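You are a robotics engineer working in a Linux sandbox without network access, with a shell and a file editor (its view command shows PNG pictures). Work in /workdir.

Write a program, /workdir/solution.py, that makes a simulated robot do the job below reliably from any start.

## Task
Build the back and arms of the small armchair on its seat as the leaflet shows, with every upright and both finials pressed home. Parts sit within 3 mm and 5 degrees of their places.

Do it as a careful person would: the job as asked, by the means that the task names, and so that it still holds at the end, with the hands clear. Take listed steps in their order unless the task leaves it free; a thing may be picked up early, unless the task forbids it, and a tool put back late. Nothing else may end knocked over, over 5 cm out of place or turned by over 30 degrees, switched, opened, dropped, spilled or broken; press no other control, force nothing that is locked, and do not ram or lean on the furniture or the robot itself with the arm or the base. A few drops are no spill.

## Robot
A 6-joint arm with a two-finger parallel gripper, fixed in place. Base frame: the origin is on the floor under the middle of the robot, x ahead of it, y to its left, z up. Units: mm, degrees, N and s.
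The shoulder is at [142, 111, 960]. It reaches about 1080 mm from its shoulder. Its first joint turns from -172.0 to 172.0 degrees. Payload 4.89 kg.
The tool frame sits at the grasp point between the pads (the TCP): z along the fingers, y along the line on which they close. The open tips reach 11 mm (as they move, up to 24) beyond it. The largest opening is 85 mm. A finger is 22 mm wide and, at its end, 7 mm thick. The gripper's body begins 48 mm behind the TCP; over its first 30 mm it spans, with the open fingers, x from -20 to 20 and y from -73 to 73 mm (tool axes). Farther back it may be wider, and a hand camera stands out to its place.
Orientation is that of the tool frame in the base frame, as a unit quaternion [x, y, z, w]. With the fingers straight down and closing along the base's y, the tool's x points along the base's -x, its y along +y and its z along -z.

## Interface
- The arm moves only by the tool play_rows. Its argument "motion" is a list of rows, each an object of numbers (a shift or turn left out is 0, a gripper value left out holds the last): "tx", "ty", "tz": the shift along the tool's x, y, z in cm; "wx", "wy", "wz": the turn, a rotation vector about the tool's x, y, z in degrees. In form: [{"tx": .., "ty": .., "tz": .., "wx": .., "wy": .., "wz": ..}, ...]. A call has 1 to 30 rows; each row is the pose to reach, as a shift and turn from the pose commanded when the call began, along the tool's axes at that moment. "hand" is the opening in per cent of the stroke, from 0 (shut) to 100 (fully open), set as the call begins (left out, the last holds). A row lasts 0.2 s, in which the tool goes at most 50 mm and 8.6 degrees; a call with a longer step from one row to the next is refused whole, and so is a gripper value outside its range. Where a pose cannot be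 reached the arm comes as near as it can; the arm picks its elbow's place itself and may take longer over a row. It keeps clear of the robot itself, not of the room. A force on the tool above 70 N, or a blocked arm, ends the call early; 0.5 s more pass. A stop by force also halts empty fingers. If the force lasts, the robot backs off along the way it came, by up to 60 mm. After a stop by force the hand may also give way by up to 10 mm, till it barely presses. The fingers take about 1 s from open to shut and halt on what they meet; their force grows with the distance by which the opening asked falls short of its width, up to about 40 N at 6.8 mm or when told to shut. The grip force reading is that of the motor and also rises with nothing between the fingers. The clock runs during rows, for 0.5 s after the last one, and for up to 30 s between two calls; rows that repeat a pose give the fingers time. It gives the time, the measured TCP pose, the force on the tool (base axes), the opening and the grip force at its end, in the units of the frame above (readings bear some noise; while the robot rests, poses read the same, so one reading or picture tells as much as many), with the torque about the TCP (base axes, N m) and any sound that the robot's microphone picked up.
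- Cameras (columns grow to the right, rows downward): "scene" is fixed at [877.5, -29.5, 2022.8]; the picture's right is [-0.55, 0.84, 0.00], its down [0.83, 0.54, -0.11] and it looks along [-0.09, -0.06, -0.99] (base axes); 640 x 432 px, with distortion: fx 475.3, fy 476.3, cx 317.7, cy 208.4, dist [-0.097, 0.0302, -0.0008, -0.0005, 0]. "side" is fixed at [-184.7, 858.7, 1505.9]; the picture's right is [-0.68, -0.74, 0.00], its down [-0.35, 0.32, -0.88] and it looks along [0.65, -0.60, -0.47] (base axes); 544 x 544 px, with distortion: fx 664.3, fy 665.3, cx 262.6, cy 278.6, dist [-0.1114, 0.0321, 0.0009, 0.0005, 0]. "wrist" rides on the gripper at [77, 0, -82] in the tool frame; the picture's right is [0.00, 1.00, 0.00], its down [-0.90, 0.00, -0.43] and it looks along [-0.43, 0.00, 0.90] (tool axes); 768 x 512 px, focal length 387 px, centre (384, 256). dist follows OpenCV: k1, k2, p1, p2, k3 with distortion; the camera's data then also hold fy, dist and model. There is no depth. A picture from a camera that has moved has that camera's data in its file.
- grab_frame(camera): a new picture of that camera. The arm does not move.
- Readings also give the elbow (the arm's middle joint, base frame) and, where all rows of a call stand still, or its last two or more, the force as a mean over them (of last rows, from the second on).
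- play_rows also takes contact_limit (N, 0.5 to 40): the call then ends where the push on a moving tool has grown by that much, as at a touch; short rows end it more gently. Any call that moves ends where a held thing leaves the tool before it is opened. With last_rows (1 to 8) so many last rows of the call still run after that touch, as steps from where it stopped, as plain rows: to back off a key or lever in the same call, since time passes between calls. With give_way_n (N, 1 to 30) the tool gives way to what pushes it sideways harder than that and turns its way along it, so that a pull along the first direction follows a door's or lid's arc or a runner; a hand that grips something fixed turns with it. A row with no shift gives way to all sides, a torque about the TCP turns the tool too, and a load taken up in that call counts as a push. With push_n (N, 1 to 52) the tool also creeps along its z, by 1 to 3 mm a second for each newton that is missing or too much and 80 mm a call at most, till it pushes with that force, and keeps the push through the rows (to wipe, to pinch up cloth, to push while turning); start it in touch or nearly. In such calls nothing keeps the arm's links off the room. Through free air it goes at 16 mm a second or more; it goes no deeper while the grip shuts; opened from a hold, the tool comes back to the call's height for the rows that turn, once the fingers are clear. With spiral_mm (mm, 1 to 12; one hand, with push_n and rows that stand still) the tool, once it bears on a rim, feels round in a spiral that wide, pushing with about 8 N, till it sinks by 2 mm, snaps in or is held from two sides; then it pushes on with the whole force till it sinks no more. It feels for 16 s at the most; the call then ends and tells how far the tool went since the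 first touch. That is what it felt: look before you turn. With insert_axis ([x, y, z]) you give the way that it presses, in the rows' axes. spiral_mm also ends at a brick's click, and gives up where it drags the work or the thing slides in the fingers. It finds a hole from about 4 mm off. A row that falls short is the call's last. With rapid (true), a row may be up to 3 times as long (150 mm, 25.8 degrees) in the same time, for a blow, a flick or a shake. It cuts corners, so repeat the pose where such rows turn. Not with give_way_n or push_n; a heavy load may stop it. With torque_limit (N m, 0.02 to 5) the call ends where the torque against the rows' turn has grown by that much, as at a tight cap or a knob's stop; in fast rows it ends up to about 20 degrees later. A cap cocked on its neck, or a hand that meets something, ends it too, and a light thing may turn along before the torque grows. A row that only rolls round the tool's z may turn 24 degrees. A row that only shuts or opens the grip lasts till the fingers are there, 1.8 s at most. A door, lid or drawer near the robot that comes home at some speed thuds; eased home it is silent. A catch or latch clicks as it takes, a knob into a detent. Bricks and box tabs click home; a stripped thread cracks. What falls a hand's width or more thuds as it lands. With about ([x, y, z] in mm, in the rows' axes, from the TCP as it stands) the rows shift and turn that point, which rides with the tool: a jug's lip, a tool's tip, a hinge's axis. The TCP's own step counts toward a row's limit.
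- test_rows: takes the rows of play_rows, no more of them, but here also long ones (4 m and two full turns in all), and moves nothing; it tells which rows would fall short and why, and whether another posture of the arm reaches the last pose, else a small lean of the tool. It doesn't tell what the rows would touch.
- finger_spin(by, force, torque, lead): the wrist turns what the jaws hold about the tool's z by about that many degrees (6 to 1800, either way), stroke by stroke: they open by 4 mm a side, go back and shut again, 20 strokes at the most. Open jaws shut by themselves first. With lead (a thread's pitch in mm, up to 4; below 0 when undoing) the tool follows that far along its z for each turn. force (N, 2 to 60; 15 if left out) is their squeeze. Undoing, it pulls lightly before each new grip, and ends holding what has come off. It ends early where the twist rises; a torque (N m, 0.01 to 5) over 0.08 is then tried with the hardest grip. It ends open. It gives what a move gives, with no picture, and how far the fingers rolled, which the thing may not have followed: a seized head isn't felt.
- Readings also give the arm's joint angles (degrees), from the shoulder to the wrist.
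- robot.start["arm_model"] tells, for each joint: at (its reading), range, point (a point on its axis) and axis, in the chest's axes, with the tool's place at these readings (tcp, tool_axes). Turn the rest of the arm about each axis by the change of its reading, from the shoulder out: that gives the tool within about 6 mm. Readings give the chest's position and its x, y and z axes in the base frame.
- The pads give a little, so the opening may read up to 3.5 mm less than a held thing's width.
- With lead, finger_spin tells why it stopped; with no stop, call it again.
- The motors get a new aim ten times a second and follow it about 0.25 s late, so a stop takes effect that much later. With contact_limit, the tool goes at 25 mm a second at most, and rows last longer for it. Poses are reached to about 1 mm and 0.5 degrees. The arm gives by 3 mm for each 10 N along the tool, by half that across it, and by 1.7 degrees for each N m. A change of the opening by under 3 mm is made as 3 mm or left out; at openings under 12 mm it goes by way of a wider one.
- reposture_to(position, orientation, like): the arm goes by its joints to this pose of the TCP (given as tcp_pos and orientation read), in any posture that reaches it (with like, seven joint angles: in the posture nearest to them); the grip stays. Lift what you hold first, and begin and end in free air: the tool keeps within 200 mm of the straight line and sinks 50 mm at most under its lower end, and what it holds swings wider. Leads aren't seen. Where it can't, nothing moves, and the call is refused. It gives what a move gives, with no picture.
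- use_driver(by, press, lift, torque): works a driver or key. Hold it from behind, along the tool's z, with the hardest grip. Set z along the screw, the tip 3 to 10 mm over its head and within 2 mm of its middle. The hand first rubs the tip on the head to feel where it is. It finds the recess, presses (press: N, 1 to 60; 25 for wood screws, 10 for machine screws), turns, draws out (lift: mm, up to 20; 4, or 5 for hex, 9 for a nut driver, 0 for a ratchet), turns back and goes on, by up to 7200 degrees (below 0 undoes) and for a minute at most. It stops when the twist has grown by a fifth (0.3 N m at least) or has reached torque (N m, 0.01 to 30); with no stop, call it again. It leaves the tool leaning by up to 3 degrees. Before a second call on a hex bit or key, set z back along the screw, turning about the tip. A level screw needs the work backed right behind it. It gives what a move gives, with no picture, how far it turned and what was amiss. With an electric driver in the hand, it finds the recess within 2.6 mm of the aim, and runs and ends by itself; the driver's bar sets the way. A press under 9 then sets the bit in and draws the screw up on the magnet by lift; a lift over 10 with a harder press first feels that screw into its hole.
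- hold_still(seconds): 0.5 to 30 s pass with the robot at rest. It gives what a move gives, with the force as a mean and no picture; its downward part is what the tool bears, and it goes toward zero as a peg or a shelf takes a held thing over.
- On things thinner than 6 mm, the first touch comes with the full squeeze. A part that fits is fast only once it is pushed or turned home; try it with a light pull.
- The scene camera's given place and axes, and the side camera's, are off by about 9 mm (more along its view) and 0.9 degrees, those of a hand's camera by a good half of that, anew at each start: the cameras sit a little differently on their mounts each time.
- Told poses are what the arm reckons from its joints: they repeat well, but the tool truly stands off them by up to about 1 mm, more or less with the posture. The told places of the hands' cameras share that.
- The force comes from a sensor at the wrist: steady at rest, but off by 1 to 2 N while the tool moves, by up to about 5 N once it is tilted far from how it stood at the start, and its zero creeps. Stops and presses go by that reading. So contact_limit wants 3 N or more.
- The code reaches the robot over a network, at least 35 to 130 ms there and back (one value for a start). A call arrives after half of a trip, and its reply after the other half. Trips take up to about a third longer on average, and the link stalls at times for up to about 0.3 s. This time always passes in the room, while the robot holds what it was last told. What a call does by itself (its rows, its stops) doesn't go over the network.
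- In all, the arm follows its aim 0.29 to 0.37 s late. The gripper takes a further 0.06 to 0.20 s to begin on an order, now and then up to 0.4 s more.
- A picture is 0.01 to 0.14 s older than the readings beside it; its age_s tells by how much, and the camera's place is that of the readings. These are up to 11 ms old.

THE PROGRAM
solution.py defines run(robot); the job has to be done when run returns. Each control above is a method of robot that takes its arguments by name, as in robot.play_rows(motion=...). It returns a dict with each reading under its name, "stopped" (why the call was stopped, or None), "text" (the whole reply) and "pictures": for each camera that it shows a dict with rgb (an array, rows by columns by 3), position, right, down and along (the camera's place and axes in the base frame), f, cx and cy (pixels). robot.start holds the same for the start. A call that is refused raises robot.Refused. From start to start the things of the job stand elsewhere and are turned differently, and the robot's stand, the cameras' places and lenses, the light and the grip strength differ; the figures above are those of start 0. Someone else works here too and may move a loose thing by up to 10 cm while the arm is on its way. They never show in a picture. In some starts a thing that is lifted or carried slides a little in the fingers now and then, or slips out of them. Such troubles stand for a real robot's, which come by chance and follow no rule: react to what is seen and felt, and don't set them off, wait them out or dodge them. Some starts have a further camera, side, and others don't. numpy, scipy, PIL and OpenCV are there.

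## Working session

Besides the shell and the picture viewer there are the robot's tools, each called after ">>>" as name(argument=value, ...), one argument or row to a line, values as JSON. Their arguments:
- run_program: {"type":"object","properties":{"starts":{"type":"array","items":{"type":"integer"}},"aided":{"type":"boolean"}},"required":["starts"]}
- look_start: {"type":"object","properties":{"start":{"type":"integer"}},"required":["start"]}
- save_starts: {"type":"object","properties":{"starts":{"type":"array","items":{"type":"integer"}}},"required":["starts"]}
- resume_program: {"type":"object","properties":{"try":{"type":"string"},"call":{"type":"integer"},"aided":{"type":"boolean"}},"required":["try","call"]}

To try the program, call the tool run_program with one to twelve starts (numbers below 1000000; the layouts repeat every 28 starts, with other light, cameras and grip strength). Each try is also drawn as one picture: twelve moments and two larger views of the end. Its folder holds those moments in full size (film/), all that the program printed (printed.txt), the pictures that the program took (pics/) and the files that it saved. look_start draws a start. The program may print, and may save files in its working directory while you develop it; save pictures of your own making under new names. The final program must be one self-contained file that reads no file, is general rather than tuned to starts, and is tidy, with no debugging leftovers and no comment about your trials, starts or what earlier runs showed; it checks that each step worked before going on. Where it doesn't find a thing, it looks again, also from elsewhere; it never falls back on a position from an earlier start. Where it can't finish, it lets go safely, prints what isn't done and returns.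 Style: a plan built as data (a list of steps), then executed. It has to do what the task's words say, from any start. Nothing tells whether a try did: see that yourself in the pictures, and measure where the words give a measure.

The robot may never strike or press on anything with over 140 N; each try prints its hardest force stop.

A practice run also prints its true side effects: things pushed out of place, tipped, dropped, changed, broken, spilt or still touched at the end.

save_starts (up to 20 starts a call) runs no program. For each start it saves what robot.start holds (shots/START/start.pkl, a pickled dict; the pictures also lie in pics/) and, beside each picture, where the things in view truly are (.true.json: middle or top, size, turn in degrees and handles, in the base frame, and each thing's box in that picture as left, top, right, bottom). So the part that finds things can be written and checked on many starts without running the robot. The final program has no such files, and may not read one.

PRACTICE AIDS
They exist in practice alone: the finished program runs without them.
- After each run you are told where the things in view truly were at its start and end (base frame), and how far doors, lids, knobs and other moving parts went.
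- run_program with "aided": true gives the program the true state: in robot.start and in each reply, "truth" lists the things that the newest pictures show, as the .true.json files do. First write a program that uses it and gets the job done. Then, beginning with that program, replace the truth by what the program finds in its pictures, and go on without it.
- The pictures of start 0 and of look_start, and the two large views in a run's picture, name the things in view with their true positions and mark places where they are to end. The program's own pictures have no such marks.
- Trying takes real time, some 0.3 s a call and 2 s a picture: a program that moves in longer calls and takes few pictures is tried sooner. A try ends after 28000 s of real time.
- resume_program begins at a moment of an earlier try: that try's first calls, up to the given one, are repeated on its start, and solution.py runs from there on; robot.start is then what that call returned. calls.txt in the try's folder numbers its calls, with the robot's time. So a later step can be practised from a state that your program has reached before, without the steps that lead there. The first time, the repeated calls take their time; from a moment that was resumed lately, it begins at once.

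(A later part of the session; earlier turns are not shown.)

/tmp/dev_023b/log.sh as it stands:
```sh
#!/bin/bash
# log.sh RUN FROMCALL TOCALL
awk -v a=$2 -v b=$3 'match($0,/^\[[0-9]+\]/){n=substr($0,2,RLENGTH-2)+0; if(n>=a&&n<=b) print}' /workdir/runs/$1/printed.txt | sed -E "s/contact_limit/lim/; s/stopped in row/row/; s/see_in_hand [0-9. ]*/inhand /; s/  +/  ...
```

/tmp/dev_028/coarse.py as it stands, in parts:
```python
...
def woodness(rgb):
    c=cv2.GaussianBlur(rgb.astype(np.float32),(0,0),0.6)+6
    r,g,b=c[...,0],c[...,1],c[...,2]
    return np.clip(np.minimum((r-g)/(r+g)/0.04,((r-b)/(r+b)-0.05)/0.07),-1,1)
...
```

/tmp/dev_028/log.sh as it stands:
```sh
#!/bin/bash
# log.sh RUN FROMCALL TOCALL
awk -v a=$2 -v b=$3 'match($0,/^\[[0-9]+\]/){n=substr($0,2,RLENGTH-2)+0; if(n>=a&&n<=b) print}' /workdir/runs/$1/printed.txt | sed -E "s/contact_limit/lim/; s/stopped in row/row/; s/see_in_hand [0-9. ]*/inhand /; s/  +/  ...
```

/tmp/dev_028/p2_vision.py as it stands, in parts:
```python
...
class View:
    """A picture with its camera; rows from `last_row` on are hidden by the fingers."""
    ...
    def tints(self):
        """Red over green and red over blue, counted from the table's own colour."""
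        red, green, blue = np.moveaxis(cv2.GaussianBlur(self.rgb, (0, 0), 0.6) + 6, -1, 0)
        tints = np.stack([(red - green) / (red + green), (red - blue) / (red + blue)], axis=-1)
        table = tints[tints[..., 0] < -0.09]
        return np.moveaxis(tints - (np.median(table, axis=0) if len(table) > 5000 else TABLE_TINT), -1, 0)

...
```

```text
.                                                                                                                                                                                                                                                                                                                                                                                                                                                                                                                                                                                                                                                                                                                                                                                                                                                                                                                                                                                                                                                                                                                                                                                                                                                                                                                                                                                                                                                                                                                                                            
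calls 921 real 1490 cpu 85

start 66: the program ran to its end; ended at 1821 s after 974 calls; force stops 0; side effects: none; picture: runs/028_start66/film.png
truly, at the start (base frame, mm): chair arm middle [743.0, -547.0, 749.0], turned -88.0 degrees; chair arm middle [651.0, -676.0, 749.0], turned -63.0 degrees; curved crest rail middle [800.0, 282.0, 761.0], turned -161.0 degrees; back post middle [842.0, 162.0, 883.0], turned -86.0 degrees; back post middle [846.0, 106.0, 883.0], turned -86.0 degrees; long spindle middle [786.0, 158.0, 863.0], turned -86.0 degrees; long spindle middle [790.0, 102.0, 863.0], turned -86.0 degrees; long spindle middle [730.0, 154.0, 863.0], turned -86.0 degrees; long spindle middle [734.0, 98.0, 863.0], turned -86.0 degrees; long spindle middle [676.0, 122.0, 863.0], turned -86.0 degrees; arm stump middle [758.0, -368.0, 814.0], turned -93.0 degrees; arm stump middle [755.0, -424.0, 814.0], turned -93.0 degrees; short spindle middle [702.0, -366.0, 814.0], turned -93.0 degrees; short spindle middle [699.0, -422.0, 814.0], turned -93.0 degrees; ball finial middle [646.0, -363.0, 791.0], turned -93.0 degrees; ball finial middle [643.0, -419.0, 791.0], turned -93.0 degrees
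truly, at the end (base frame, mm): chair arm middle [708.0, -270.0, 876.0], turned -90.0 degrees; chair arm middle [708.0, -30.0, 876.0], turned -90.0 degrees; curved crest rail middle [805.0, -150.0, 983.0], turned -90.0 degrees; back post middle [798.0, -30.0, 882.0], turned -133.0 degrees; back post middle [798.0, -270.0, 882.0], turned -115.0 degrees; long spindle middle [813.0, -73.0, 861.0], turned -168.0 degrees; long spindle middle [814.0, -226.0, 861.0], turned -97.0 degrees; long spindle middle [821.0, -112.0, 861.0], turned -110.0 degrees; long spindle middle [821.0, -188.0, 861.0], turned -85.0 degrees; long spindle middle [824.0, -150.0, 861.0], turned -111.0 degrees; arm stump middle [632.0, -270.0, 812.0], turned -102.0 degrees; arm stump middle [632.0, -30.0, 812.0], turned -109.0 degrees; short spindle middle [715.0, -270.0, 812.0], turned -86.0 degrees; short spindle middle [715.0, -30.0, 812.0], turned -62.0 degrees; ball finial middle [798.0, -270.0, 1020.0], turned -94.0 degrees; ball finial middle [798.0, -30.0, 1020.0], turned -67.0 degrees
                                                                                                                                                                                                                                                                                                                                                                                                                                                                                                                                                                                                                                                                                                                                                                                                                                                                                                                                                                                                         
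.                                                                                                                                                                                                                                                                                                                                                                                                                                                                                                                                                                                                                                                                                                                                                                                                                                                                                                                                                                                                                                                                                                                                                                                                                                                                                                                                                                                                                                                                                                                                                            
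calls 974 real 1740 cpu 128

start 67: the program ran to its end; ended at 1962 s after 1018 calls; force stops 0; side effects: none; picture: runs/028_start67/film.png
truly, at the start (base frame, mm): chair arm middle [857.0, -545.0, 749.0], turned -91.0 degrees; chair arm middle [876.0, -677.0, 749.0], turned -47.0 degrees; curved crest rail middle [910.0, 290.0, 761.0], turned 175.0 degrees; back post middle [870.0, 149.0, 883.0], turned -88.0 degrees; back post middle [871.0, 93.0, 883.0], turned -88.0 degrees; long spindle middle [814.0, 148.0, 863.0], turned -88.0 degrees; long spindle middle [815.0, 92.0, 863.0], turned -88.0 degrees; long spindle middle [758.0, 146.0, 863.0], turned -88.0 degrees; long spindle middle [759.0, 90.0, 863.0], turned -88.0 degrees; long spindle middle [703.0, 117.0, 863.0], turned -88.0 degrees; arm stump middle [849.0, -372.0, 814.0], turned -79.0 degrees; arm stump middle [859.0, -427.0, 814.0], turned -79.0 degrees; short spindle middle [794.0, -382.0, 814.0], turned -79.0 degrees; short spindle middle [804.0, -437.0, 814.0], turned -79.0 degrees; ball finial middle [739.0, -393.0, 791.0], turned -79.0 degrees; ball finial middle [749.0, -448.0, 791.0], turned -79.0 degrees
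truly, at the end (base frame, mm): chair arm middle [808.0, -270.0, 876.0], turned -90.0 degrees; chair arm middle [809.0, -31.0, 876.0], turned -90.0 degrees; curved crest rail middle [905.0, -151.0, 983.0], turned -90.0 degrees; back post middle [898.0, -31.0, 882.0], turned -132.0 degrees; back post middle [897.0, -271.0, 882.0], turned -118.0 degrees; long spindle middle [914.0, -75.0, 861.0], turned -107.0 degrees; long spindle middle [913.0, -227.0, 861.0], turned -96.0 degrees; long spindle middle [921.0, -113.0, 861.0], turned -109.0 degrees; long spindle middle [921.0, -189.0, 861.0], turned -39.0 degrees; long spindle middle [924.0, -151.0, 861.0], turned -110.0 degrees; arm stump middle [731.0, -270.0, 812.0], turned -86.0 degrees; arm stump middle [732.0, -30.0, 812.0], turned -109.0 degrees; short spindle middle [814.0, -271.0, 812.0], turned -70.0 degrees; short spindle middle [815.0, -31.0, 812.0], turned -51.0 degrees; ball finial middle [897.0, -271.0, 1020.0], turned -26.0 degrees; ball finial middle [898.0, -31.0, 1020.0], turned 18.0 degrees
                                                                                                                                                                                                                                                                                                                                                                                                                                                                                                                                                                                                                                                                                                                                                                                                                                                                                                                                                                                                        
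.                                                                                                                                                                                                                                                                                                                                                                                                                                                                                                                                                                                                                                                                                                                                                                                                                                                                                                                                                                                                                                                                                                                                                                                                                                                                                                                                                                                                                                                                                                                                                            
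calls 1018 real 1892 cpu 206

start 72: the program ran to its end; ended at 1104 s after 529 calls; force stops 0; side effects: none; picture: runs/028_start72/film.png
truly, at the start (base frame, mm): chair arm middle [866.0, -533.0, 749.0], turned -88.0 degrees; chair arm middle [747.0, -677.0, 749.0], turned -39.0 degrees; curved crest rail middle [814.0, 292.0, 761.0], turned -176.0 degrees; back post middle [899.0, 128.0, 883.0], turned -94.0 degrees; back post middle [895.0, 72.0, 883.0], turned -94.0 degrees; long spindle middle [843.0, 133.0, 863.0], turned -94.0 degrees; long spindle middle [839.0, 77.0, 863.0], turned -94.0 degrees; long spindle middle [787.0, 137.0, 863.0], turned -94.0 degrees; long spindle middle [783.0, 81.0, 863.0], turned -94.0 degrees; long spindle middle [729.0, 113.0, 863.0], turned -94.0 degrees; arm stump middle [813.0, -352.0, 814.0], turned -70.0 degrees; arm stump middle [832.0, -405.0, 814.0], turned -70.0 degrees; short spindle middle [760.0, -372.0, 814.0], turned -70.0 degrees; short spindle middle [780.0, -424.0, 814.0], turned -70.0 degrees; ball finial middle [708.0, -391.0, 791.0], turned -70.0 degrees; ball finial middle [727.0, -444.0, 791.0], turned -70.0 degrees
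truly, at the end (base frame, mm): chair arm middle [866.0, -533.0, 749.0], turned -88.0 degrees; chair arm middle [747.0, -677.0, 749.0], turned -39.0 degrees; curved crest rail middle [797.0, 357.0, 761.0], turned -34.0 degrees; back post middle [899.0, 129.0, 883.0], turned -95.0 degrees; back post middle [894.0, 73.0, 883.0], turned -95.0 degrees; long spindle middle [904.0, -66.0, 867.0], turned -150.0 degrees; long spindle middle [912.0, -225.0, 861.0], turned -105.0 degrees; long spindle middle [920.0, -111.0, 862.0], turned -112.0 degrees; long spindle middle [921.0, -187.0, 861.0], turned -94.0 degrees; long spindle middle [923.0, -149.0, 861.0], turned -114.0 degrees; arm stump middle [813.0, -352.0, 814.0], turned -70.0 degrees; arm stump middle [832.0, -405.0, 814.0], turned -70.0 degrees; short spindle middle [760.0, -372.0, 814.0], turned -70.0 degrees; short spindle middle [780.0, -424.0, 814.0], turned -70.0 degrees; ball finial middle [708.0, -391.0, 791.0], turned -70.0 degrees; ball finial middle [727.0, -444.0, 791.0], turned -70.0 degrees
                                                                                                                                                                                                                                                                                                                                                                                                                                                                                                                                                                                                                                                                                                                                                                                                                                                                                                                                                                                                         
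.                                                                                                                                                                                                                                                                                                                                                                                                                                                                                                                                                                                                                                                                                                                                                                                                                                                                                                                                                                                                                                                                                                                                                                                                                                                                                                                                                                                                                                                                                                                                                            
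calls 529 real 1007 cpu 146

start 75: the program ran to its end; ended at 1661 s after 910 calls; force stops 0; side effects: none; picture: runs/028_start75/film.png
truly, at the start (base frame, mm): chair arm middle [816.0, -372.0, 749.0], turned -92.0 degrees; chair arm middle [930.0, -463.0, 749.0], turned -91.0 degrees; curved crest rail middle [808.0, 427.0, 761.0], turned -170.0 degrees; back post middle [884.0, 295.0, 883.0], turned -88.0 degrees; back post middle [886.0, 239.0, 883.0], turned -88.0 degrees; long spindle middle [828.0, 294.0, 863.0], turned -88.0 degrees; long spindle middle [830.0, 238.0, 863.0], turned -88.0 degrees; long spindle middle [772.0, 292.0, 863.0], turned -88.0 degrees; long spindle middle [774.0, 236.0, 863.0], turned -88.0 degrees; long spindle middle [717.0, 263.0, 863.0], turned -88.0 degrees; arm stump middle [800.0, -245.0, 814.0], turned -96.0 degrees; arm stump middle [795.0, -301.0, 814.0], turned -96.0 degrees; short spindle middle [745.0, -239.0, 814.0], turned -96.0 degrees; short spindle middle [739.0, -295.0, 814.0], turned -96.0 degrees; ball finial middle [689.0, -233.0, 791.0], turned -96.0 degrees; ball finial middle [683.0, -289.0, 791.0], turned -96.0 degrees
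truly, at the end (base frame, mm): chair arm middle [759.0, -120.0, 876.0], turned -90.0 degrees; chair arm middle [758.0, 121.0, 876.0], turned -90.0 degrees; curved crest rail middle [854.0, 1.0, 983.0], turned -90.0 degrees; back post middle [847.0, 121.0, 882.0], turned -143.0 degrees; back post middle [848.0, -119.0, 882.0], turned -78.0 degrees; long spindle middle [862.0, 77.0, 861.0], turned -168.0 degrees; long spindle middle [863.0, -75.0, 861.0], turned -106.0 degrees; long spindle middle [870.0, 39.0, 861.0], turned -118.0 degrees; long spindle middle [871.0, -37.0, 861.0], turned -49.0 degrees; long spindle middle [873.0, 1.0, 861.0], turned -108.0 degrees; arm stump middle [682.0, -120.0, 812.0], turned -84.0 degrees; arm stump middle [681.0, 120.0, 812.0], turned -92.0 degrees; short spindle middle [765.0, -119.0, 812.0], turned -86.0 degrees; short spindle middle [764.0, 121.0, 812.0], turned -63.0 degrees; ball finial middle [848.0, -119.0, 1020.0], turned -88.0 degrees; ball finial middle [847.0, 121.0, 1020.0], turned -63.0 degrees
                                                                                                                                                                                                                                                                                                                                                                                                                                                                                                                                                                                                                                                                                                                                                                                                                                                                                                                                                                                                         
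.                                                                                                                                                                                                                                                                                                                                                                                                                                                                                                                                                                                                                                                                                                                                                                                                                                                                                                                                                                                                                                                                                                                                                                                                                                                                                                                                                                                                                                                                                                                                                            
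calls 910 real 1649 cpu 163

start 77: the program ran to its end; ended at 1958 s after 1040 calls; force stops 0; side effects: none; picture: runs/028_start77/film.png
truly, at the start (base frame, mm): chair arm middle [777.0, -458.0, 749.0], turned -90.0 degrees; chair arm middle [884.0, -642.0, 749.0], turned 89.0 degrees; curved crest rail middle [888.0, 337.0, 761.0], turned -149.0 degrees; back post middle [951.0, 191.0, 883.0], turned -91.0 degrees; back post middle [950.0, 135.0, 883.0], turned -91.0 degrees; long spindle middle [895.0, 192.0, 863.0], turned -91.0 degrees; long spindle middle [894.0, 136.0, 863.0], turned -91.0 degrees; long spindle middle [839.0, 193.0, 863.0], turned -91.0 degrees; long spindle middle [838.0, 137.0, 863.0], turned -91.0 degrees; long spindle middle [783.0, 166.0, 863.0], turned -91.0 degrees; arm stump middle [873.0, -318.0, 814.0], turned -84.0 degrees; arm stump middle [879.0, -374.0, 814.0], turned -84.0 degrees; short spindle middle [818.0, -324.0, 814.0], turned -84.0 degrees; short spindle middle [823.0, -380.0, 814.0], turned -84.0 degrees; ball finial middle [762.0, -330.0, 791.0], turned -84.0 degrees; ball finial middle [768.0, -386.0, 791.0], turned -84.0 degrees
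truly, at the end (base frame, mm): chair arm middle [809.0, -220.0, 876.0], turned -90.0 degrees; chair arm middle [809.0, 21.0, 876.0], turned -90.0 degrees; curved crest rail middle [905.0, -99.0, 983.0], turned -90.0 degrees; back post middle [898.0, 21.0, 882.0], turned -137.0 degrees; back post middle [898.0, -219.0, 882.0], turned -114.0 degrees; long spindle middle [914.0, -23.0, 861.0], turned -161.0 degrees; long spindle middle [914.0, -176.0, 861.0], turned -103.0 degrees; long spindle middle [922.0, -61.0, 861.0], turned -114.0 degrees; long spindle middle [921.0, -137.0, 861.0], turned -100.0 degrees; long spindle middle [924.0, -99.0, 861.0], turned -111.0 degrees; arm stump middle [732.0, -220.0, 812.0], turned -94.0 degrees; arm stump middle [732.0, 20.0, 812.0], turned -103.0 degrees; short spindle middle [815.0, -220.0, 812.0], turned -77.0 degrees; short spindle middle [815.0, 21.0, 812.0], turned -56.0 degrees; ball finial middle [898.0, 21.0, 1020.0], turned -70.0 degrees; ball finial middle [898.0, -219.0, 1020.0], turned -97.0 degrees
                                                                                                                                                                                                                                                                                                                                                                                                                                                                                                                                                                                                                                                                                                                                                                                                                                                                                                                                                                                                         
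.                                                                                                                                                                                                                                                                                                                                                                                                                                                                                                                                                                                                                                                                                                                                                                                                                                                                                                                                                                                                                                                                                                                                                                                                                                                                                                                                                                                                                                                                                                                                                            
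calls 1040 real 1819 cpu 90

start 78: the program ran to its end; ended at 1808 s after 1005 calls; force stops 0; side effects: none; picture: runs/028_start78/film.png
truly, at the start (base frame, mm): chair arm middle [873.0, -450.0, 749.0], turned -94.0 degrees; chair arm middle [825.0, -574.0, 749.0], turned 111.0 degrees; curved crest rail middle [923.0, 296.0, 761.0], turned -167.0 degrees; back post middle [867.0, 187.0, 883.0], turned -89.0 degrees; back post middle [867.0, 131.0, 883.0], turned -89.0 degrees; long spindle middle [811.0, 187.0, 863.0], turned -89.0 degrees; long spindle middle [811.0, 131.0, 863.0], turned -89.0 degrees; long spindle middle [755.0, 186.0, 863.0], turned -89.0 degrees; long spindle middle [755.0, 130.0, 863.0], turned -89.0 degrees; long spindle middle [699.0, 157.0, 863.0], turned -89.0 degrees; arm stump middle [918.0, -310.0, 814.0], turned -84.0 degrees; arm stump middle [923.0, -366.0, 814.0], turned -84.0 degrees; short spindle middle [862.0, -316.0, 814.0], turned -84.0 degrees; short spindle middle [867.0, -371.0, 814.0], turned -84.0 degrees; ball finial middle [806.0, -321.0, 791.0], turned -84.0 degrees; ball finial middle [812.0, -377.0, 791.0], turned -84.0 degrees
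truly, at the end (base frame, mm): chair arm middle [810.0, 20.0, 877.0], turned -90.0 degrees; chair arm middle [810.0, -220.0, 876.0], turned -90.0 degrees; curved crest rail middle [906.0, -100.0, 983.0], turned -90.0 degrees; back post middle [899.0, 20.0, 882.0], turned -136.0 degrees; back post middle [898.0, -220.0, 882.0], turned -114.0 degrees; long spindle middle [914.0, -24.0, 861.0], turned -105.0 degrees; long spindle middle [914.0, -176.0, 861.0], turned -52.0 degrees; long spindle middle [922.0, -62.0, 861.0], turned -114.0 degrees; long spindle middle [922.0, -138.0, 861.0], turned -45.0 degrees; long spindle middle [925.0, -100.0, 861.0], turned -111.0 degrees; arm stump middle [732.0, -220.0, 812.0], turned -93.0 degrees; arm stump middle [732.0, 20.0, 812.0], turned -105.0 degrees; short spindle middle [815.0, -220.0, 812.0], turned -80.0 degrees; short spindle middle [816.0, 20.0, 813.0], turned -58.0 degrees; ball finial middle [898.0, -220.0, 1020.0], turned -105.0 degrees; ball finial middle [898.0, 20.0, 1020.0], turned -51.0 degrees
                                                                                                                                                                                                                                                                                                                                                                                                                                                                                                                                                                                                                                                                                                                                                                                                                                                                                                                                                                                                         
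.                                                                                                                                                                                                                                                                                                                                                                                                                                                                                                                                                                                                                                                                                                                                                                                                                                                                                                                                                                                                                                                                                                                                                                                                                                                                                                                                                                                                                                                                                                                                                            
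calls 1005 real 1676 cpu 94

start 79: the program ran to its end; ended at 1654 s after 897 calls; force stops 0; side effects: none; picture: runs/028_start79/film.png
truly, at the start (base frame, mm): chair arm middle [771.0, -449.0, 749.0], turned -86.0 degrees; chair arm middle [691.0, -575.0, 749.0], turned 111.0 degrees; curved crest rail middle [809.0, 388.0, 761.0], turned -14.0 degrees; back post middle [728.0, 232.0, 883.0], turned -91.0 degrees; back post middle [727.0, 176.0, 883.0], turned -91.0 degrees; long spindle middle [672.0, 233.0, 863.0], turned -91.0 degrees; long spindle middle [671.0, 178.0, 863.0], turned -91.0 degrees; long spindle middle [616.0, 235.0, 863.0], turned -91.0 degrees; long spindle middle [615.0, 179.0, 863.0], turned -91.0 degrees; long spindle middle [559.0, 208.0, 863.0], turned -91.0 degrees; arm stump middle [785.0, -277.0, 814.0], turned -89.0 degrees; arm stump middle [786.0, -333.0, 814.0], turned -89.0 degrees; short spindle middle [729.0, -279.0, 814.0], turned -89.0 degrees; short spindle middle [730.0, -335.0, 814.0], turned -89.0 degrees; ball finial middle [673.0, -280.0, 791.0], turned -89.0 degrees; ball finial middle [674.0, -336.0, 791.0], turned -89.0 degrees
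truly, at the end (base frame, mm): chair arm middle [659.0, -170.0, 876.0], turned -90.0 degrees; chair arm middle [659.0, 70.0, 876.0], turned -90.0 degrees; curved crest rail middle [755.0, -50.0, 983.0], turned -90.0 degrees; back post middle [748.0, 70.0, 882.0], turned -141.0 degrees; back post middle [747.0, -170.0, 882.0], turned -114.0 degrees; long spindle middle [763.0, 26.0, 861.0], turned -110.0 degrees; long spindle middle [763.0, -126.0, 862.0], turned -47.0 degrees; long spindle middle [771.0, -12.0, 861.0], turned -119.0 degrees; long spindle middle [771.0, -88.0, 861.0], turned -51.0 degrees; long spindle middle [774.0, -50.0, 861.0], turned -104.0 degrees; arm stump middle [582.0, -170.0, 813.0], turned -96.0 degrees; arm stump middle [582.0, 70.0, 812.0], turned -117.0 degrees; short spindle middle [665.0, -170.0, 812.0], turned -87.0 degrees; short spindle middle [665.0, 70.0, 812.0], turned -56.0 degrees; ball finial middle [747.0, -170.0, 1020.0], turned -92.0 degrees; ball finial middle [748.0, 70.0, 1020.0], turned -70.0 degrees
                                                                                                                                                                                                                                                                                                                                                                                                                                                                                                                                                                                                                                                                                                                                                                                                                                                                                                                                                                                                          
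.                                                                                                                                                                                                                                                                                                                                                                                                                                                                                                                                                                                                                                                                                                                                                                                                                                                                                                                                                                                                                                                                                                                                                                                                                                                                                                                                                                                                                                                                                                                                                            
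calls 897 real 1550 cpu 89
```

```bash
cd /workdir; python dev/steps.py '028_*' | cut -c1-700; dev/log.sh 028_start61 0 60 170 | head -40
```

```text
028_start56 ..............|14:DRAG <[756] fingers missed the chair arm> DRAG ok|15:PUT PUT ok|16:slid(-1,4°) (-2.4,1.4 s0.83) 1*.
028_start59 ..|2:14 13 10*|3:HOP[143] slid(-36,2°) TO 10*|4:HOP[229] slid(-29,4°) TO 6*.............
028_start61 |0:<[17] seat isn't to be seen> <[34] seat isn't to be seen> <[51] seat isn't to be seen> <[68] seat isn't to be seen> <[85] seat isn't to be seen> <[102] seat isn't to be seen> Stopped, as the seat isn't to be seen. Not done:find the pa
028_start63 ............|12:14 14 14 14 3*.|14:L140 L96 slid(-5,1°) ok|15:PUT PUT ok.|17:slid(1,-7°) 12 12 1*
028_start65 ..................
028_start66 .............|13:slid(-8,2°) <[702] chair arm has slid> PUT PUT (-3.1,1.4 s0.96) slid(-8,2°) L140 slid(5,-2°) L100 L56 L11 L-3....
028_start67 ............|12:13 14 11*.|14:DRAG DRAG DRAG ok|15:(-7.4,0.6 s1.00) PUT PUT ok..
028_start72 .|1:PUT PUT <[56] crest rail doesn't come to rest> slid(9,-0°) PUT PUT PUT PUT....|6:HOP[398] slid(-55,6°) TO 11 T <[479] long spindle can't be pressed home> T <[491] long spindle has fallen from its place> <[500] long spindle isn't where it was> <[510] long spindle isn't where it was seen> <[519] long spindle isn't where it was seen> <[528] long spindle isn't where it was seen> Stopped, as the long spindle isn't where it was seen. Not do
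028_start75 ................|16:(-1.2,0.9 s0.83) 0*.
028_start77 .|1:PUT PUT PUT PUT.|3:19 slid(0,-5°) 13 5*........|12:HOP[719] 14 3*|13:<[755] hand was stopped> ok...|17:slid(1,-8°) 12 12 8 1 T*
028_start78 .|1:PUT PUT.............|15:PUT PUT L46 L9 L1..
028_start79 ........|8:HOP[378] 5*...|12:14 13 14 13 16 16 15 13 4*...|16:(-0.4,-0.6 s0.74) 0*|17:slid(-0,4°) 0*
[0] === step 0 find the parts t=0
[4] find seat [787.7 32. 740. 0. -0. 0.] 0.32 
[4] find tall rack [700. 328. 740. -4. -0. 0.] 0.86 
[4] find short rack [787.9 -244.1 740. -0. -0. 0.] 0.94 
[4] find leaflet [1016. -228. 740. 16. -0. 0.] 0.69 
[4] find chair arm [805.9 -494.3 740. -4. -0. 0.] 0.84 true-fit [11. 21.1 0.] yaw -95.0 tilt 0
[4] find chair arm [802.1 -367.1 740. -2. -0. 0.] 0.85 true-fit [11. 19. 0.] yaw -92.0 tilt 0
[4] find crest rail [677.3 475.7 740. -78. -0. 0.] 0.27 true-fit [14. 16.1 0.] yaw -169.0 tilt 0
[7] find seat [787.7 32. 740. 0. -0. 0.] 0.39 
[7] find crest rail [677.3 475.7 740. -78. -0. 0.] 0.32 true-fit [14. 16.1 0.] yaw -169.0 tilt 0
[9] find seat [972. 456.3 740. -90. -0. 0.] 0.03 
[9] find crest rail [669.5 -483.9 740. 96. -0. 0.] 0.23 true-fit [24.4 960. 0.] yaw -169.0 tilt 0
[11] find seat [787.7 44. 740. 0. -0. 0.] 0.38 
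[11] find crest rail [788. 16.6 740. -4. -0. 0.] 0.61 true-fit [-103. 467.9 0.] yaw -169.0 tilt 0
[13] find seat [791.7 40. 740. 0. -0. 0.] 0.41 
[15] find seat [795.7 40. 740. 0. -0. 0.] 0.36 
[17] find seat [960.7 -88.8 740. -174. -0. 0.] 0.02 
[17] TROUBLE the seat isnt to be seen in take_stock<survey<_carry2
[21] find seat [787.7 32. 740. 0. -0. 0.] 0.42 
[21] find tall rack [700. 328. 740. -4. -0. 0.] 0.87 
[21] find short rack [787.9 -244.1 740. -0. -0. 0.] 0.94 
[21] find leaflet [1016. -228. 740. 16. -0. 0.] 0.69 
[21] find chair arm [805.9 -494.3 740. -4. -0. 0.] 0.84 true-fit [11. 21.1 0.] yaw -95.0 tilt 0
[21] find chair arm [802.1 -367.1 740. -2. -0. 0.] 0.86 true-fit [11. 19. 0.] yaw -92.0 tilt 0
[21] find crest rail [677.3 475.7 740. -78. -0. 0.] 0.31 true-fit [14. 16.1 0.] yaw -169.0 tilt 0
[24] find seat [787.7 32. 740. 0. -0. 0.] 0.39 
[24] find crest rail [677.3 475.7 740. -78. -0. 0.] 0.32 true-fit [14. 16.1 0.] yaw -169.0 tilt 0
[26] find seat [972. 456.3 740. -90. -0. 0.] 0.03 
[26] find crest rail [669.5 -483.9 740. 96. -0. 0.] 0.22 true-fit [24.4 960. 0.] yaw -169.0 tilt 0
[28] find seat [787.7 44. 740. 0. -0. 0.] 0.37 
[28] find crest rail [792. 20.2 740. -2. -0. 0.] 0.60 true-fit [-107. 464.1 0.] yaw -169.0 tilt 0
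[30] find seat [791.7 40. 740. 0. -0. 0.] 0.42 
[32] find seat [795.7 40. 740. 0. -0. 0.] 0.35 
[34] find seat [960.7 -84.8 740. -174. -0. 0.] 0.02 
[34] TROUBLE the seat isnt to be seen in take_stock<survey<_carry2
[38] find seat [787.7 32. 740. 0. -0. 0.] 0.42 
[38] find tall rack [700. 328. 740. -4. -0. 0.] 0.86 
[38] find short rack [787.9 -244.1 740. -0. -0. 0.] 0.94 
[38] find leaflet [1016. -228. 740. 16. -0. 0.] 0.69 
[38] find chair arm [805.9 -494.3 740. -4. -0. 0.] 0.84 true-fit [11. 21.1 0.] yaw -95.0 tilt 0
```

```bash
cd /workdir; ls runs/028_start61/pics | head -20; python - <<'E'
import cv2,glob,numpy as np,json
for n in ('p1_geometry','p2_vision'): exec(open(f'dev/{n}.py').read())
fs=sorted(glob.glob('runs/028_start61/pics/*.png'))
fs=[f for f in fs if '000' not in f][:5]
tiles=[]
for f in (fs[0],fs[4]):
    im=cv2.imread(f); v=View.__new__(View); v.rgb=im[...,::-1].astype(np.float32)
    w=v.woodness(); a=cv2.resize(im,(768,512)); b=cv2.resize(np.dstack([((w+1)*127).astype(np.uint8)]*3),(768,512))
    tiles.append(np.hstack([a,b]))
cv2.imwrite('pics/show.png',np.vstack(tiles))
E
```

```text
000_scene.json
000_scene.png
000_side.json
000_side.png
000_wrist.json
000_wrist.png
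005_scene.json
005_scene.png
010_scene.json
010_scene.png
013_wrist.json
013_wrist.png
015_wrist.json
015_wrist.png
018_wrist.json
018_wrist.png
020_wrist.json
020_wrist.png
023_wrist.json
023_wrist.png
```

View /workdir/pics/show.png

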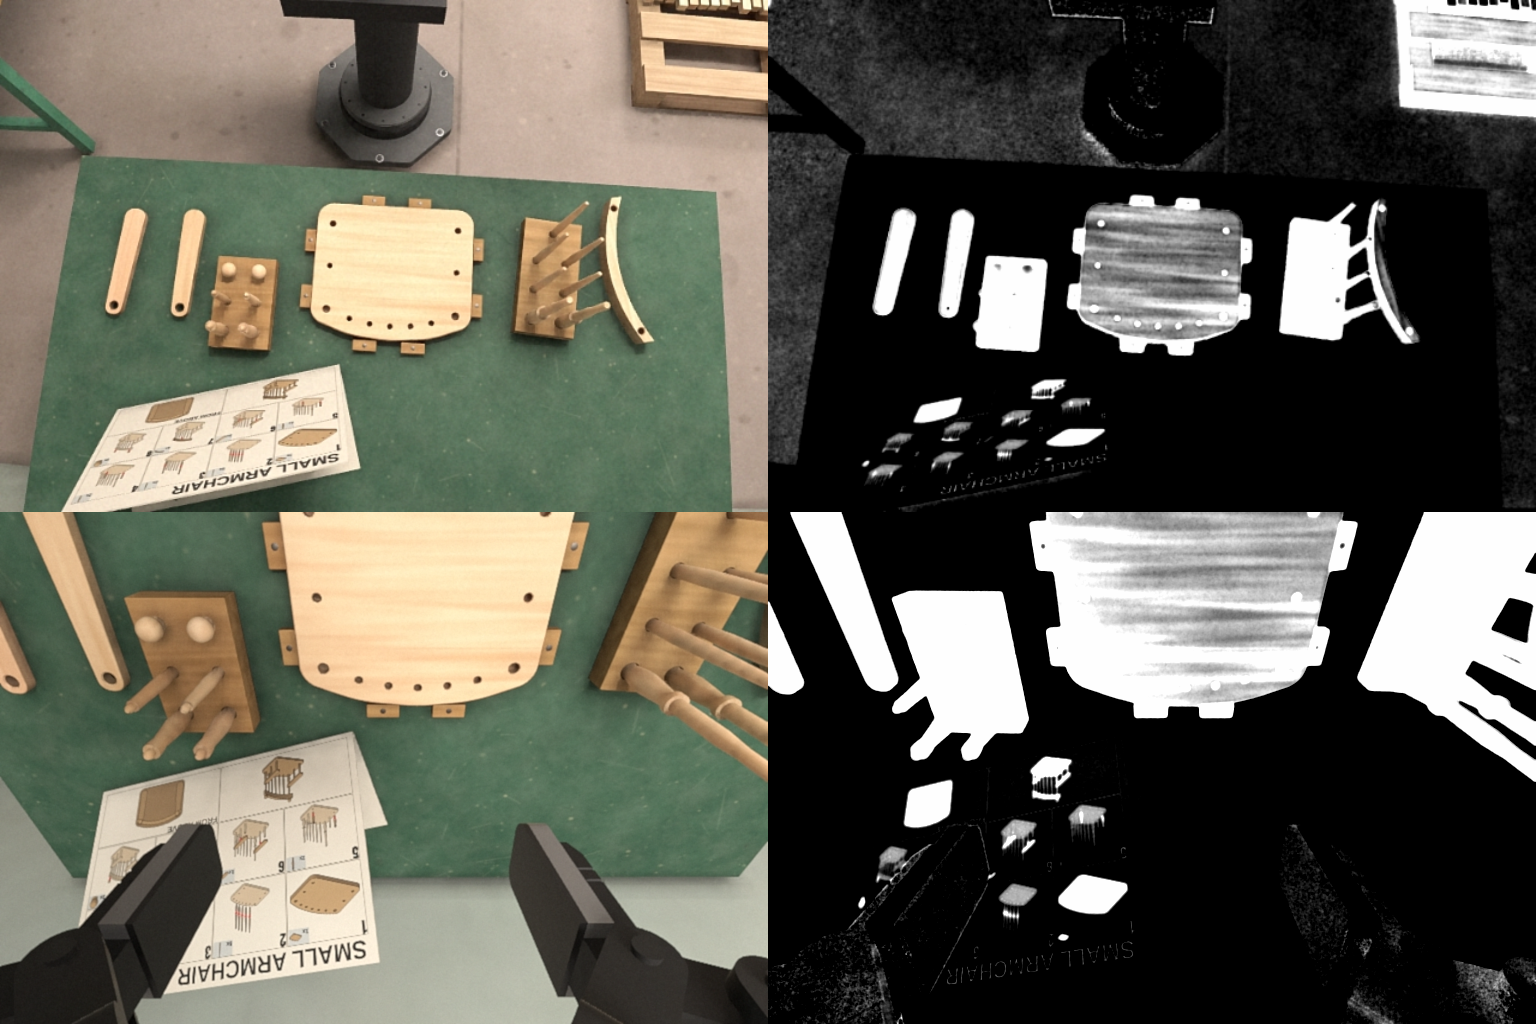

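```bash
cd /workdir; python - <<'E'
import cv2,glob,numpy as np,json
for n in ('p1_geometry','p2_vision'): exec(open(f'dev/{n}.py').read())
np.set_printoptions(precision=3,suppress=True)
im=cv2.imread('runs/028_start61/pics/005_scene.png'); v=View.__new__(View); v.rgb=im[...,::-1].astype(np.float32)
g,b=v.tints()
for name,(x,y) in dict(seat=(390,265),rail=(612,260),arm=(128,260),rack=(548,300),paper=(300,450),floor=(200,60),table=(500,420),pallet=(720,80)).items():
    x,y=int(x*640/768),int(y*432/512); s=np.s_[y-2:y+3,x-2:x+3]
    print(name,v.rgb[s].mean((0,1)).round(),g[s].mean().round(3),b[s].mean().round(3))
E
ls shots | wc -l; ls shots/0 shots/0/pics; cat dev/t_survey.py | head -50; cat dev/t_col.py | head -40
```

```text
seat [254. 232. 183.] 0.157 0.161
rail [254. 237. 192.] 0.145 0.136
arm [253. 203. 157.] 0.218 0.232
rack [193. 150. 102.] 0.233 0.3
paper [254. 241. 217.] 0.139 0.083
floor [177. 157. 144.] 0.169 0.104
table [ 96. 122.  97.] -0.002 -0.003
pallet [252. 213. 171.] 0.192 0.19
28
shots/0:
pics
start.pkl

shots/0/pics:
000_scene.json
000_scene.png
000_scene.true.json
000_side.json
000_side.png
000_side.true.json
000_wrist.json
000_wrist.png
000_wrist.true.json
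import pickle,json,time,sys
exec(open('dev/p1_geometry.py').read()+'\n'+open('dev/p2_vision.py').read())
np.set_printoptions(suppress=True,linewidth=200)
tiles=[]
for i in map(int,sys.argv[1:]):
    d=pickle.load(open(f'shots/{i}/start.pkl','rb')); v=View(d['pictures']['scene'])
    t0=time.time(); chart,top=table_top(v); s=Survey(v,chart,top); img=np.array(d['pictures']['scene']['rgb']).copy(); out=[]
    def draw(pieces,pose,c):
        for p in pieces:
            cv2.polylines(img,[cv2.convexHull(v.project(moved(pose,p)).astype(np.int32))],True,c,1)
    for shape in (SEAT,TALL_RACK,SHORT_RACK,LEAFLET,CHAIR_ARM,CHAIR_ARM,CREST_RAIL):
        t=stocked_rack(shape) if shape in STOCK else Thing(shape)
        t.pose,share=s.find(t); s.discount(t); draw(shape.pieces,t.pose,(0,0,255) if shape is LEAFLET else (255,0,0)); out.append(f'{coordinates(t.pose)[3]:.0f}/{share:.2f}')
    cv2.polylines(img,[cv2.convexHull(v.project(chart.points[top>0]).astype(np.int32))],True,(255,255,0),1)
    print(i,*out,round(time.time()-t0,1))
    cv2.putText(img,str(i),(5,25),0,0.9,(255,255,0),2)
    tiles.append(cv2.resize(img,(400,270),interpolation=cv2.INTER_AREA))
while len(tiles)%4: tiles.append(tiles[0]*0)
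cv2.imwrite('pics/survey.png',np.vstack([np.hstack(tiles[k:k+4]) for k in range(0,len(tiles),4)])[...,::-1])
import pickle,json,time
exec(open('dev/p1_geometry.py').read()+open('dev/p2_vision.py').read())
np.set_printoptions(suppress=True,linewidth=200)
for i in range(0,28):
    d=pickle.load(open(f'shots/{i}/start.pkl','rb')); v=View(d['pictures']['scene'])
    t=json.load(open(f'shots/{i}/pics/000_scene.true.json'))['things']
    g,b=v.redness(); ch=Chart(TABLE_AREA,3,740); G=ch.lay_out(v,g); B=ch.lay_out(v,b); Lm=ch.lay_out(v,v.brightness())
    tab=G<np.percentile(G,25)+0.03
    ng=(G>np.median(G[tab])/2)
    X,Y=ch.points[...,0],ch.points[...,1]
    lf=ng&(X>1080)&(X<1160)&(Y>-500)&(Y<-330)
    st=np.mean([x['centre'] for x in t if 'short' in x['name']],0)
    rk=ng&(np.hypot(X-st[0],Y-st[1])<35); se=ng&(np.hypot(X-790,Y-st[1]-250)<60)
    print(i,*[f'{n} {np.median(G[m]):.2f} {np.median(B[m]):.2f} {np.median(Lm[m]):.0f} |' for n,m in (('tab',tab),('leaf',lf),('seat',se),('rack',rk))], f'tab95 {np.percentile(G[~ng&(X<1000)&(X>680)&(abs(Y+80)<500)],90):.2f}')
```

>>> save_starts(
  starts=[5000,5001,5002,5003,5004,5005,5006,5007,5008,5009,5010,5011,5012,5013,5014,5015,5016,5017,5018,5019],
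)

```text
shots/5000: start.pkl, pics/000_scene.true.json, pics/000_wrist.true.json, pics/000_side.true.json
shots/5001: start.pkl, pics/000_scene.true.json, pics/000_wrist.true.json, pics/000_side.true.json
shots/5002: start.pkl, pics/000_scene.true.json, pics/000_wrist.true.json, pics/000_side.true.json
shots/5003: start.pkl, pics/000_scene.true.json, pics/000_wrist.true.json, pics/000_side.true.json
shots/5004: start.pkl, pics/000_scene.true.json, pics/000_wrist.true.json, pics/000_side.true.json
shots/5005: start.pkl, pics/000_scene.true.json, pics/000_wrist.true.json, pics/000_side.true.json
shots/5006: start.pkl, pics/000_scene.true.json, pics/000_wrist.true.json, pics/000_side.true.json
shots/5007: start.pkl, pics/000_scene.true.json, pics/000_wrist.true.json, pics/000_side.true.json
shots/5008: start.pkl, pics/000_scene.true.json, pics/000_wrist.true.json, pics/000_side.true.json
shots/5009: start.pkl, pics/000_scene.true.json, pics/000_wrist.true.json, pics/000_side.true.json
shots/5010: start.pkl, pics/000_scene.true.json, pics/000_wrist.true.json, pics/000_side.true.json
shots/5011: start.pkl, pics/000_scene.true.json, pics/000_wrist.true.json, pics/000_side.true.json
shots/5012: start.pkl, pics/000_scene.true.json, pics/000_wrist.true.json, pics/000_side.true.json
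shots/5013: start.pkl, pics/000_scene.true.json, pics/000_wrist.true.json, pics/000_side.true.json
shots/5014: start.pkl, pics/000_scene.true.json, pics/000_wrist.true.json, pics/000_side.true.json
shots/5015: start.pkl, pics/000_scene.true.json, pics/000_wrist.true.json, pics/000_side.true.json
shots/5016: start.pkl, pics/000_scene.true.json, pics/000_wrist.true.json, pics/000_side.true.json
shots/5017: start.pkl, pics/000_scene.true.json, pics/000_wrist.true.json, pics/000_side.true.json
shots/5018: start.pkl, pics/000_scene.true.json, pics/000_wrist.true.json, pics/000_side.true.json
shots/5019: start.pkl, pics/000_scene.true.json, pics/000_wrist.true.json, pics/000_side.true.json
```

>>> save_starts(
  starts=[5020,5021,5022,5023,5024,5025,5026,5027,5028,5029,5030,5031,5032,5033,5034,5035,5036,5037,5038,5039],
)

```text
shots/5020: start.pkl, pics/000_scene.true.json, pics/000_wrist.true.json, pics/000_side.true.json
shots/5021: start.pkl, pics/000_scene.true.json, pics/000_wrist.true.json, pics/000_side.true.json
shots/5022: start.pkl, pics/000_scene.true.json, pics/000_wrist.true.json, pics/000_side.true.json
shots/5023: start.pkl, pics/000_scene.true.json, pics/000_wrist.true.json, pics/000_side.true.json
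shots/5024: start.pkl, pics/000_scene.true.json, pics/000_wrist.true.json, pics/000_side.true.json
shots/5025: start.pkl, pics/000_scene.true.json, pics/000_wrist.true.json, pics/000_side.true.json
shots/5026: start.pkl, pics/000_scene.true.json, pics/000_wrist.true.json, pics/000_side.true.json
shots/5027: start.pkl, pics/000_scene.true.json, pics/000_wrist.true.json, pics/000_side.true.json
shots/5028: start.pkl, pics/000_scene.true.json, pics/000_wrist.true.json, pics/000_side.true.json
shots/5029: start.pkl, pics/000_scene.true.json, pics/000_wrist.true.json, pics/000_side.true.json
shots/5030: start.pkl, pics/000_scene.true.json, pics/000_wrist.true.json, pics/000_side.true.json
shots/5031: start.pkl, pics/000_scene.true.json, pics/000_wrist.true.json, pics/000_side.true.json
shots/5032: start.pkl, pics/000_scene.true.json, pics/000_wrist.true.json, pics/000_side.true.json
shots/5033: start.pkl, pics/000_scene.true.json, pics/000_wrist.true.json, pics/000_side.true.json
shots/5034: start.pkl, pics/000_scene.true.json, pics/000_wrist.true.json, pics/000_side.true.json
shots/5035: start.pkl, pics/000_scene.true.json, pics/000_wrist.true.json, pics/000_side.true.json
shots/5036: start.pkl, pics/000_scene.true.json, pics/000_wrist.true.json, pics/000_side.true.json
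shots/5037: start.pkl, pics/000_scene.true.json, pics/000_wrist.true.json, pics/000_side.true.json
shots/5038: start.pkl, pics/000_scene.true.json, pics/000_wrist.true.json, pics/000_side.true.json
shots/5039: start.pkl, pics/000_scene.true.json, pics/000_wrist.true.json, pics/000_side.true.json
```

>>> save_starts(
  starts=[5040,5041,5042,5043,5044,5045,5046,5047,5048,5049,5050,5051,5052,5053,5054,5055,5056,5057,5058,5059],
)

```text
shots/5040: start.pkl, pics/000_scene.true.json, pics/000_wrist.true.json, pics/000_side.true.json
shots/5041: start.pkl, pics/000_scene.true.json, pics/000_wrist.true.json, pics/000_side.true.json
shots/5042: start.pkl, pics/000_scene.true.json, pics/000_wrist.true.json, pics/000_side.true.json
shots/5043: start.pkl, pics/000_scene.true.json, pics/000_wrist.true.json, pics/000_side.true.json
shots/5044: start.pkl, pics/000_scene.true.json, pics/000_wrist.true.json, pics/000_side.true.json
shots/5045: start.pkl, pics/000_scene.true.json, pics/000_wrist.true.json, pics/000_side.true.json
shots/5046: start.pkl, pics/000_scene.true.json, pics/000_wrist.true.json, pics/000_side.true.json
shots/5047: start.pkl, pics/000_scene.true.json, pics/000_wrist.true.json, pics/000_side.true.json
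shots/5048: start.pkl, pics/000_scene.true.json, pics/000_wrist.true.json, pics/000_side.true.json
shots/5049: start.pkl, pics/000_scene.true.json, pics/000_wrist.true.json, pics/000_side.true.json
shots/5050: start.pkl, pics/000_scene.true.json, pics/000_wrist.true.json, pics/000_side.true.json
shots/5051: start.pkl, pics/000_scene.true.json, pics/000_wrist.true.json, pics/000_side.true.json
shots/5052: start.pkl, pics/000_scene.true.json, pics/000_wrist.true.json, pics/000_side.true.json
shots/5053: start.pkl, pics/000_scene.true.json, pics/000_wrist.true.json, pics/000_side.true.json
shots/5054: start.pkl, pics/000_scene.true.json, pics/000_wrist.true.json, pics/000_side.true.json
shots/5055: start.pkl, pics/000_scene.true.json, pics/000_wrist.true.json, pics/000_side.true.json
shots/5056: start.pkl, pics/000_scene.true.json, pics/000_wrist.true.json, pics/000_side.true.json
shots/5057: start.pkl, pics/000_scene.true.json, pics/000_wrist.true.json, pics/000_side.true.json
shots/5058: start.pkl, pics/000_scene.true.json, pics/000_wrist.true.json, pics/000_side.true.json
shots/5059: start.pkl, pics/000_scene.true.json, pics/000_wrist.true.json, pics/000_side.true.json
```

>>> save_starts(
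  starts=[5060,5061,5062,5063,5064,5065,5066,5067,5068,5069,5070,5071,5072,5073,5074,5075,5076,5077,5078,5079],
)

```text
shots/5060: start.pkl, pics/000_scene.true.json, pics/000_wrist.true.json, pics/000_side.true.json
shots/5061: start.pkl, pics/000_scene.true.json, pics/000_wrist.true.json, pics/000_side.true.json
shots/5062: start.pkl, pics/000_scene.true.json, pics/000_wrist.true.json, pics/000_side.true.json
shots/5063: start.pkl, pics/000_scene.true.json, pics/000_wrist.true.json, pics/000_side.true.json
shots/5064: start.pkl, pics/000_scene.true.json, pics/000_wrist.true.json, pics/000_side.true.json
shots/5065: start.pkl, pics/000_scene.true.json, pics/000_wrist.true.json, pics/000_side.true.json
shots/5066: start.pkl, pics/000_scene.true.json, pics/000_wrist.true.json, pics/000_side.true.json
shots/5067: start.pkl, pics/000_scene.true.json, pics/000_wrist.true.json, pics/000_side.true.json
shots/5068: start.pkl, pics/000_scene.true.json, pics/000_wrist.true.json, pics/000_side.true.json
shots/5069: start.pkl, pics/000_scene.true.json, pics/000_wrist.true.json, pics/000_side.true.json
shots/5070: start.pkl, pics/000_scene.true.json, pics/000_wrist.true.json, pics/000_side.true.json
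shots/5071: start.pkl, pics/000_scene.true.json, pics/000_wrist.true.json, pics/000_side.true.json
shots/5072: start.pkl, pics/000_scene.true.json, pics/000_wrist.true.json, pics/000_side.true.json
shots/5073: start.pkl, pics/000_scene.true.json, pics/000_wrist.true.json, pics/000_side.true.json
shots/5074: start.pkl, pics/000_scene.true.json, pics/000_wrist.true.json, pics/000_side.true.json
shots/5075: start.pkl, pics/000_scene.true.json, pics/000_wrist.true.json, pics/000_side.true.json
shots/5076: start.pkl, pics/000_scene.true.json, pics/000_wrist.true.json, pics/000_side.true.json
shots/5077: start.pkl, pics/000_scene.true.json, pics/000_wrist.true.json, pics/000_side.true.json
shots/5078: start.pkl, pics/000_scene.true.json, pics/000_wrist.true.json, pics/000_side.true.json
shots/5079: start.pkl, pics/000_scene.true.json, pics/000_wrist.true.json, pics/000_side.true.json
```

>>> save_starts(
  starts=[5080,5081,5082,5083,5084,5085,5086,5087,5088,5089,5090,5091,5092,5093,5094,5095,5096,5097,5098,5099],
)

```text
shots/5080: start.pkl, pics/000_scene.true.json, pics/000_wrist.true.json, pics/000_side.true.json
shots/5081: start.pkl, pics/000_scene.true.json, pics/000_wrist.true.json, pics/000_side.true.json
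shots/5082: start.pkl, pics/000_scene.true.json, pics/000_wrist.true.json, pics/000_side.true.json
shots/5083: start.pkl, pics/000_scene.true.json, pics/000_wrist.true.json, pics/000_side.true.json
shots/5084: start.pkl, pics/000_scene.true.json, pics/000_wrist.true.json, pics/000_side.true.json
shots/5085: start.pkl, pics/000_scene.true.json, pics/000_wrist.true.json, pics/000_side.true.json
shots/5086: start.pkl, pics/000_scene.true.json, pics/000_wrist.true.json, pics/000_side.true.json
shots/5087: start.pkl, pics/000_scene.true.json, pics/000_wrist.true.json, pics/000_side.true.json
shots/5088: start.pkl, pics/000_scene.true.json, pics/000_wrist.true.json, pics/000_side.true.json
shots/5089: start.pkl, pics/000_scene.true.json, pics/000_wrist.true.json, pics/000_side.true.json
shots/5090: start.pkl, pics/000_scene.true.json, pics/000_wrist.true.json, pics/000_side.true.json
shots/5091: start.pkl, pics/000_scene.true.json, pics/000_wrist.true.json, pics/000_side.true.json
shots/5092: start.pkl, pics/000_scene.true.json, pics/000_wrist.true.json, pics/000_side.true.json
shots/5093: start.pkl, pics/000_scene.true.json, pics/000_wrist.true.json, pics/000_side.true.json
shots/5094: start.pkl, pics/000_scene.true.json, pics/000_wrist.true.json, pics/000_side.true.json
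shots/5095: start.pkl, pics/000_scene.true.json, pics/000_wrist.true.json, pics/000_side.true.json
shots/5096: start.pkl, pics/000_scene.true.json, pics/000_wrist.true.json, pics/000_side.true.json
shots/5097: start.pkl, pics/000_scene.true.json, pics/000_wrist.true.json, pics/000_side.true.json
shots/5098: start.pkl, pics/000_scene.true.json, pics/000_wrist.true.json, pics/000_side.true.json
shots/5099: start.pkl, pics/000_scene.true.json, pics/000_wrist.true.json, pics/000_side.true.json
```

>>> save_starts(
  starts=[5100,5101,5102,5103,5104,5105,5106,5107,5108,5109,5110,5111,5112,5113,5114,5115,5116,5117,5118,5119],
)

```text
shots/5100: start.pkl, pics/000_scene.true.json, pics/000_wrist.true.json, pics/000_side.true.json
shots/5101: start.pkl, pics/000_scene.true.json, pics/000_wrist.true.json, pics/000_side.true.json
shots/5102: start.pkl, pics/000_scene.true.json, pics/000_wrist.true.json, pics/000_side.true.json
shots/5103: start.pkl, pics/000_scene.true.json, pics/000_wrist.true.json, pics/000_side.true.json
shots/5104: start.pkl, pics/000_scene.true.json, pics/000_wrist.true.json, pics/000_side.true.json
shots/5105: start.pkl, pics/000_scene.true.json, pics/000_wrist.true.json, pics/000_side.true.json
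shots/5106: start.pkl, pics/000_scene.true.json, pics/000_wrist.true.json, pics/000_side.true.json
shots/5107: start.pkl, pics/000_scene.true.json, pics/000_wrist.true.json, pics/000_side.true.json
shots/5108: start.pkl, pics/000_scene.true.json, pics/000_wrist.true.json, pics/000_side.true.json
shots/5109: start.pkl, pics/000_scene.true.json, pics/000_wrist.true.json, pics/000_side.true.json
shots/5110: start.pkl, pics/000_scene.true.json, pics/000_wrist.true.json, pics/000_side.true.json
shots/5111: start.pkl, pics/000_scene.true.json, pics/000_wrist.true.json, pics/000_side.true.json
shots/5112: start.pkl, pics/000_scene.true.json, pics/000_wrist.true.json, pics/000_side.true.json
shots/5113: start.pkl, pics/000_scene.true.json, pics/000_wrist.true.json, pics/000_side.true.json
shots/5114: start.pkl, pics/000_scene.true.json, pics/000_wrist.true.json, pics/000_side.true.json
shots/5115: start.pkl, pics/000_scene.true.json, pics/000_wrist.true.json, pics/000_side.true.json
shots/5116: start.pkl, pics/000_scene.true.json, pics/000_wrist.true.json, pics/000_side.true.json
shots/5117: start.pkl, pics/000_scene.true.json, pics/000_wrist.true.json, pics/000_side.true.json
shots/5118: start.pkl, pics/000_scene.true.json, pics/000_wrist.true.json, pics/000_side.true.json
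shots/5119: start.pkl, pics/000_scene.true.json, pics/000_wrist.true.json, pics/000_side.true.json
```

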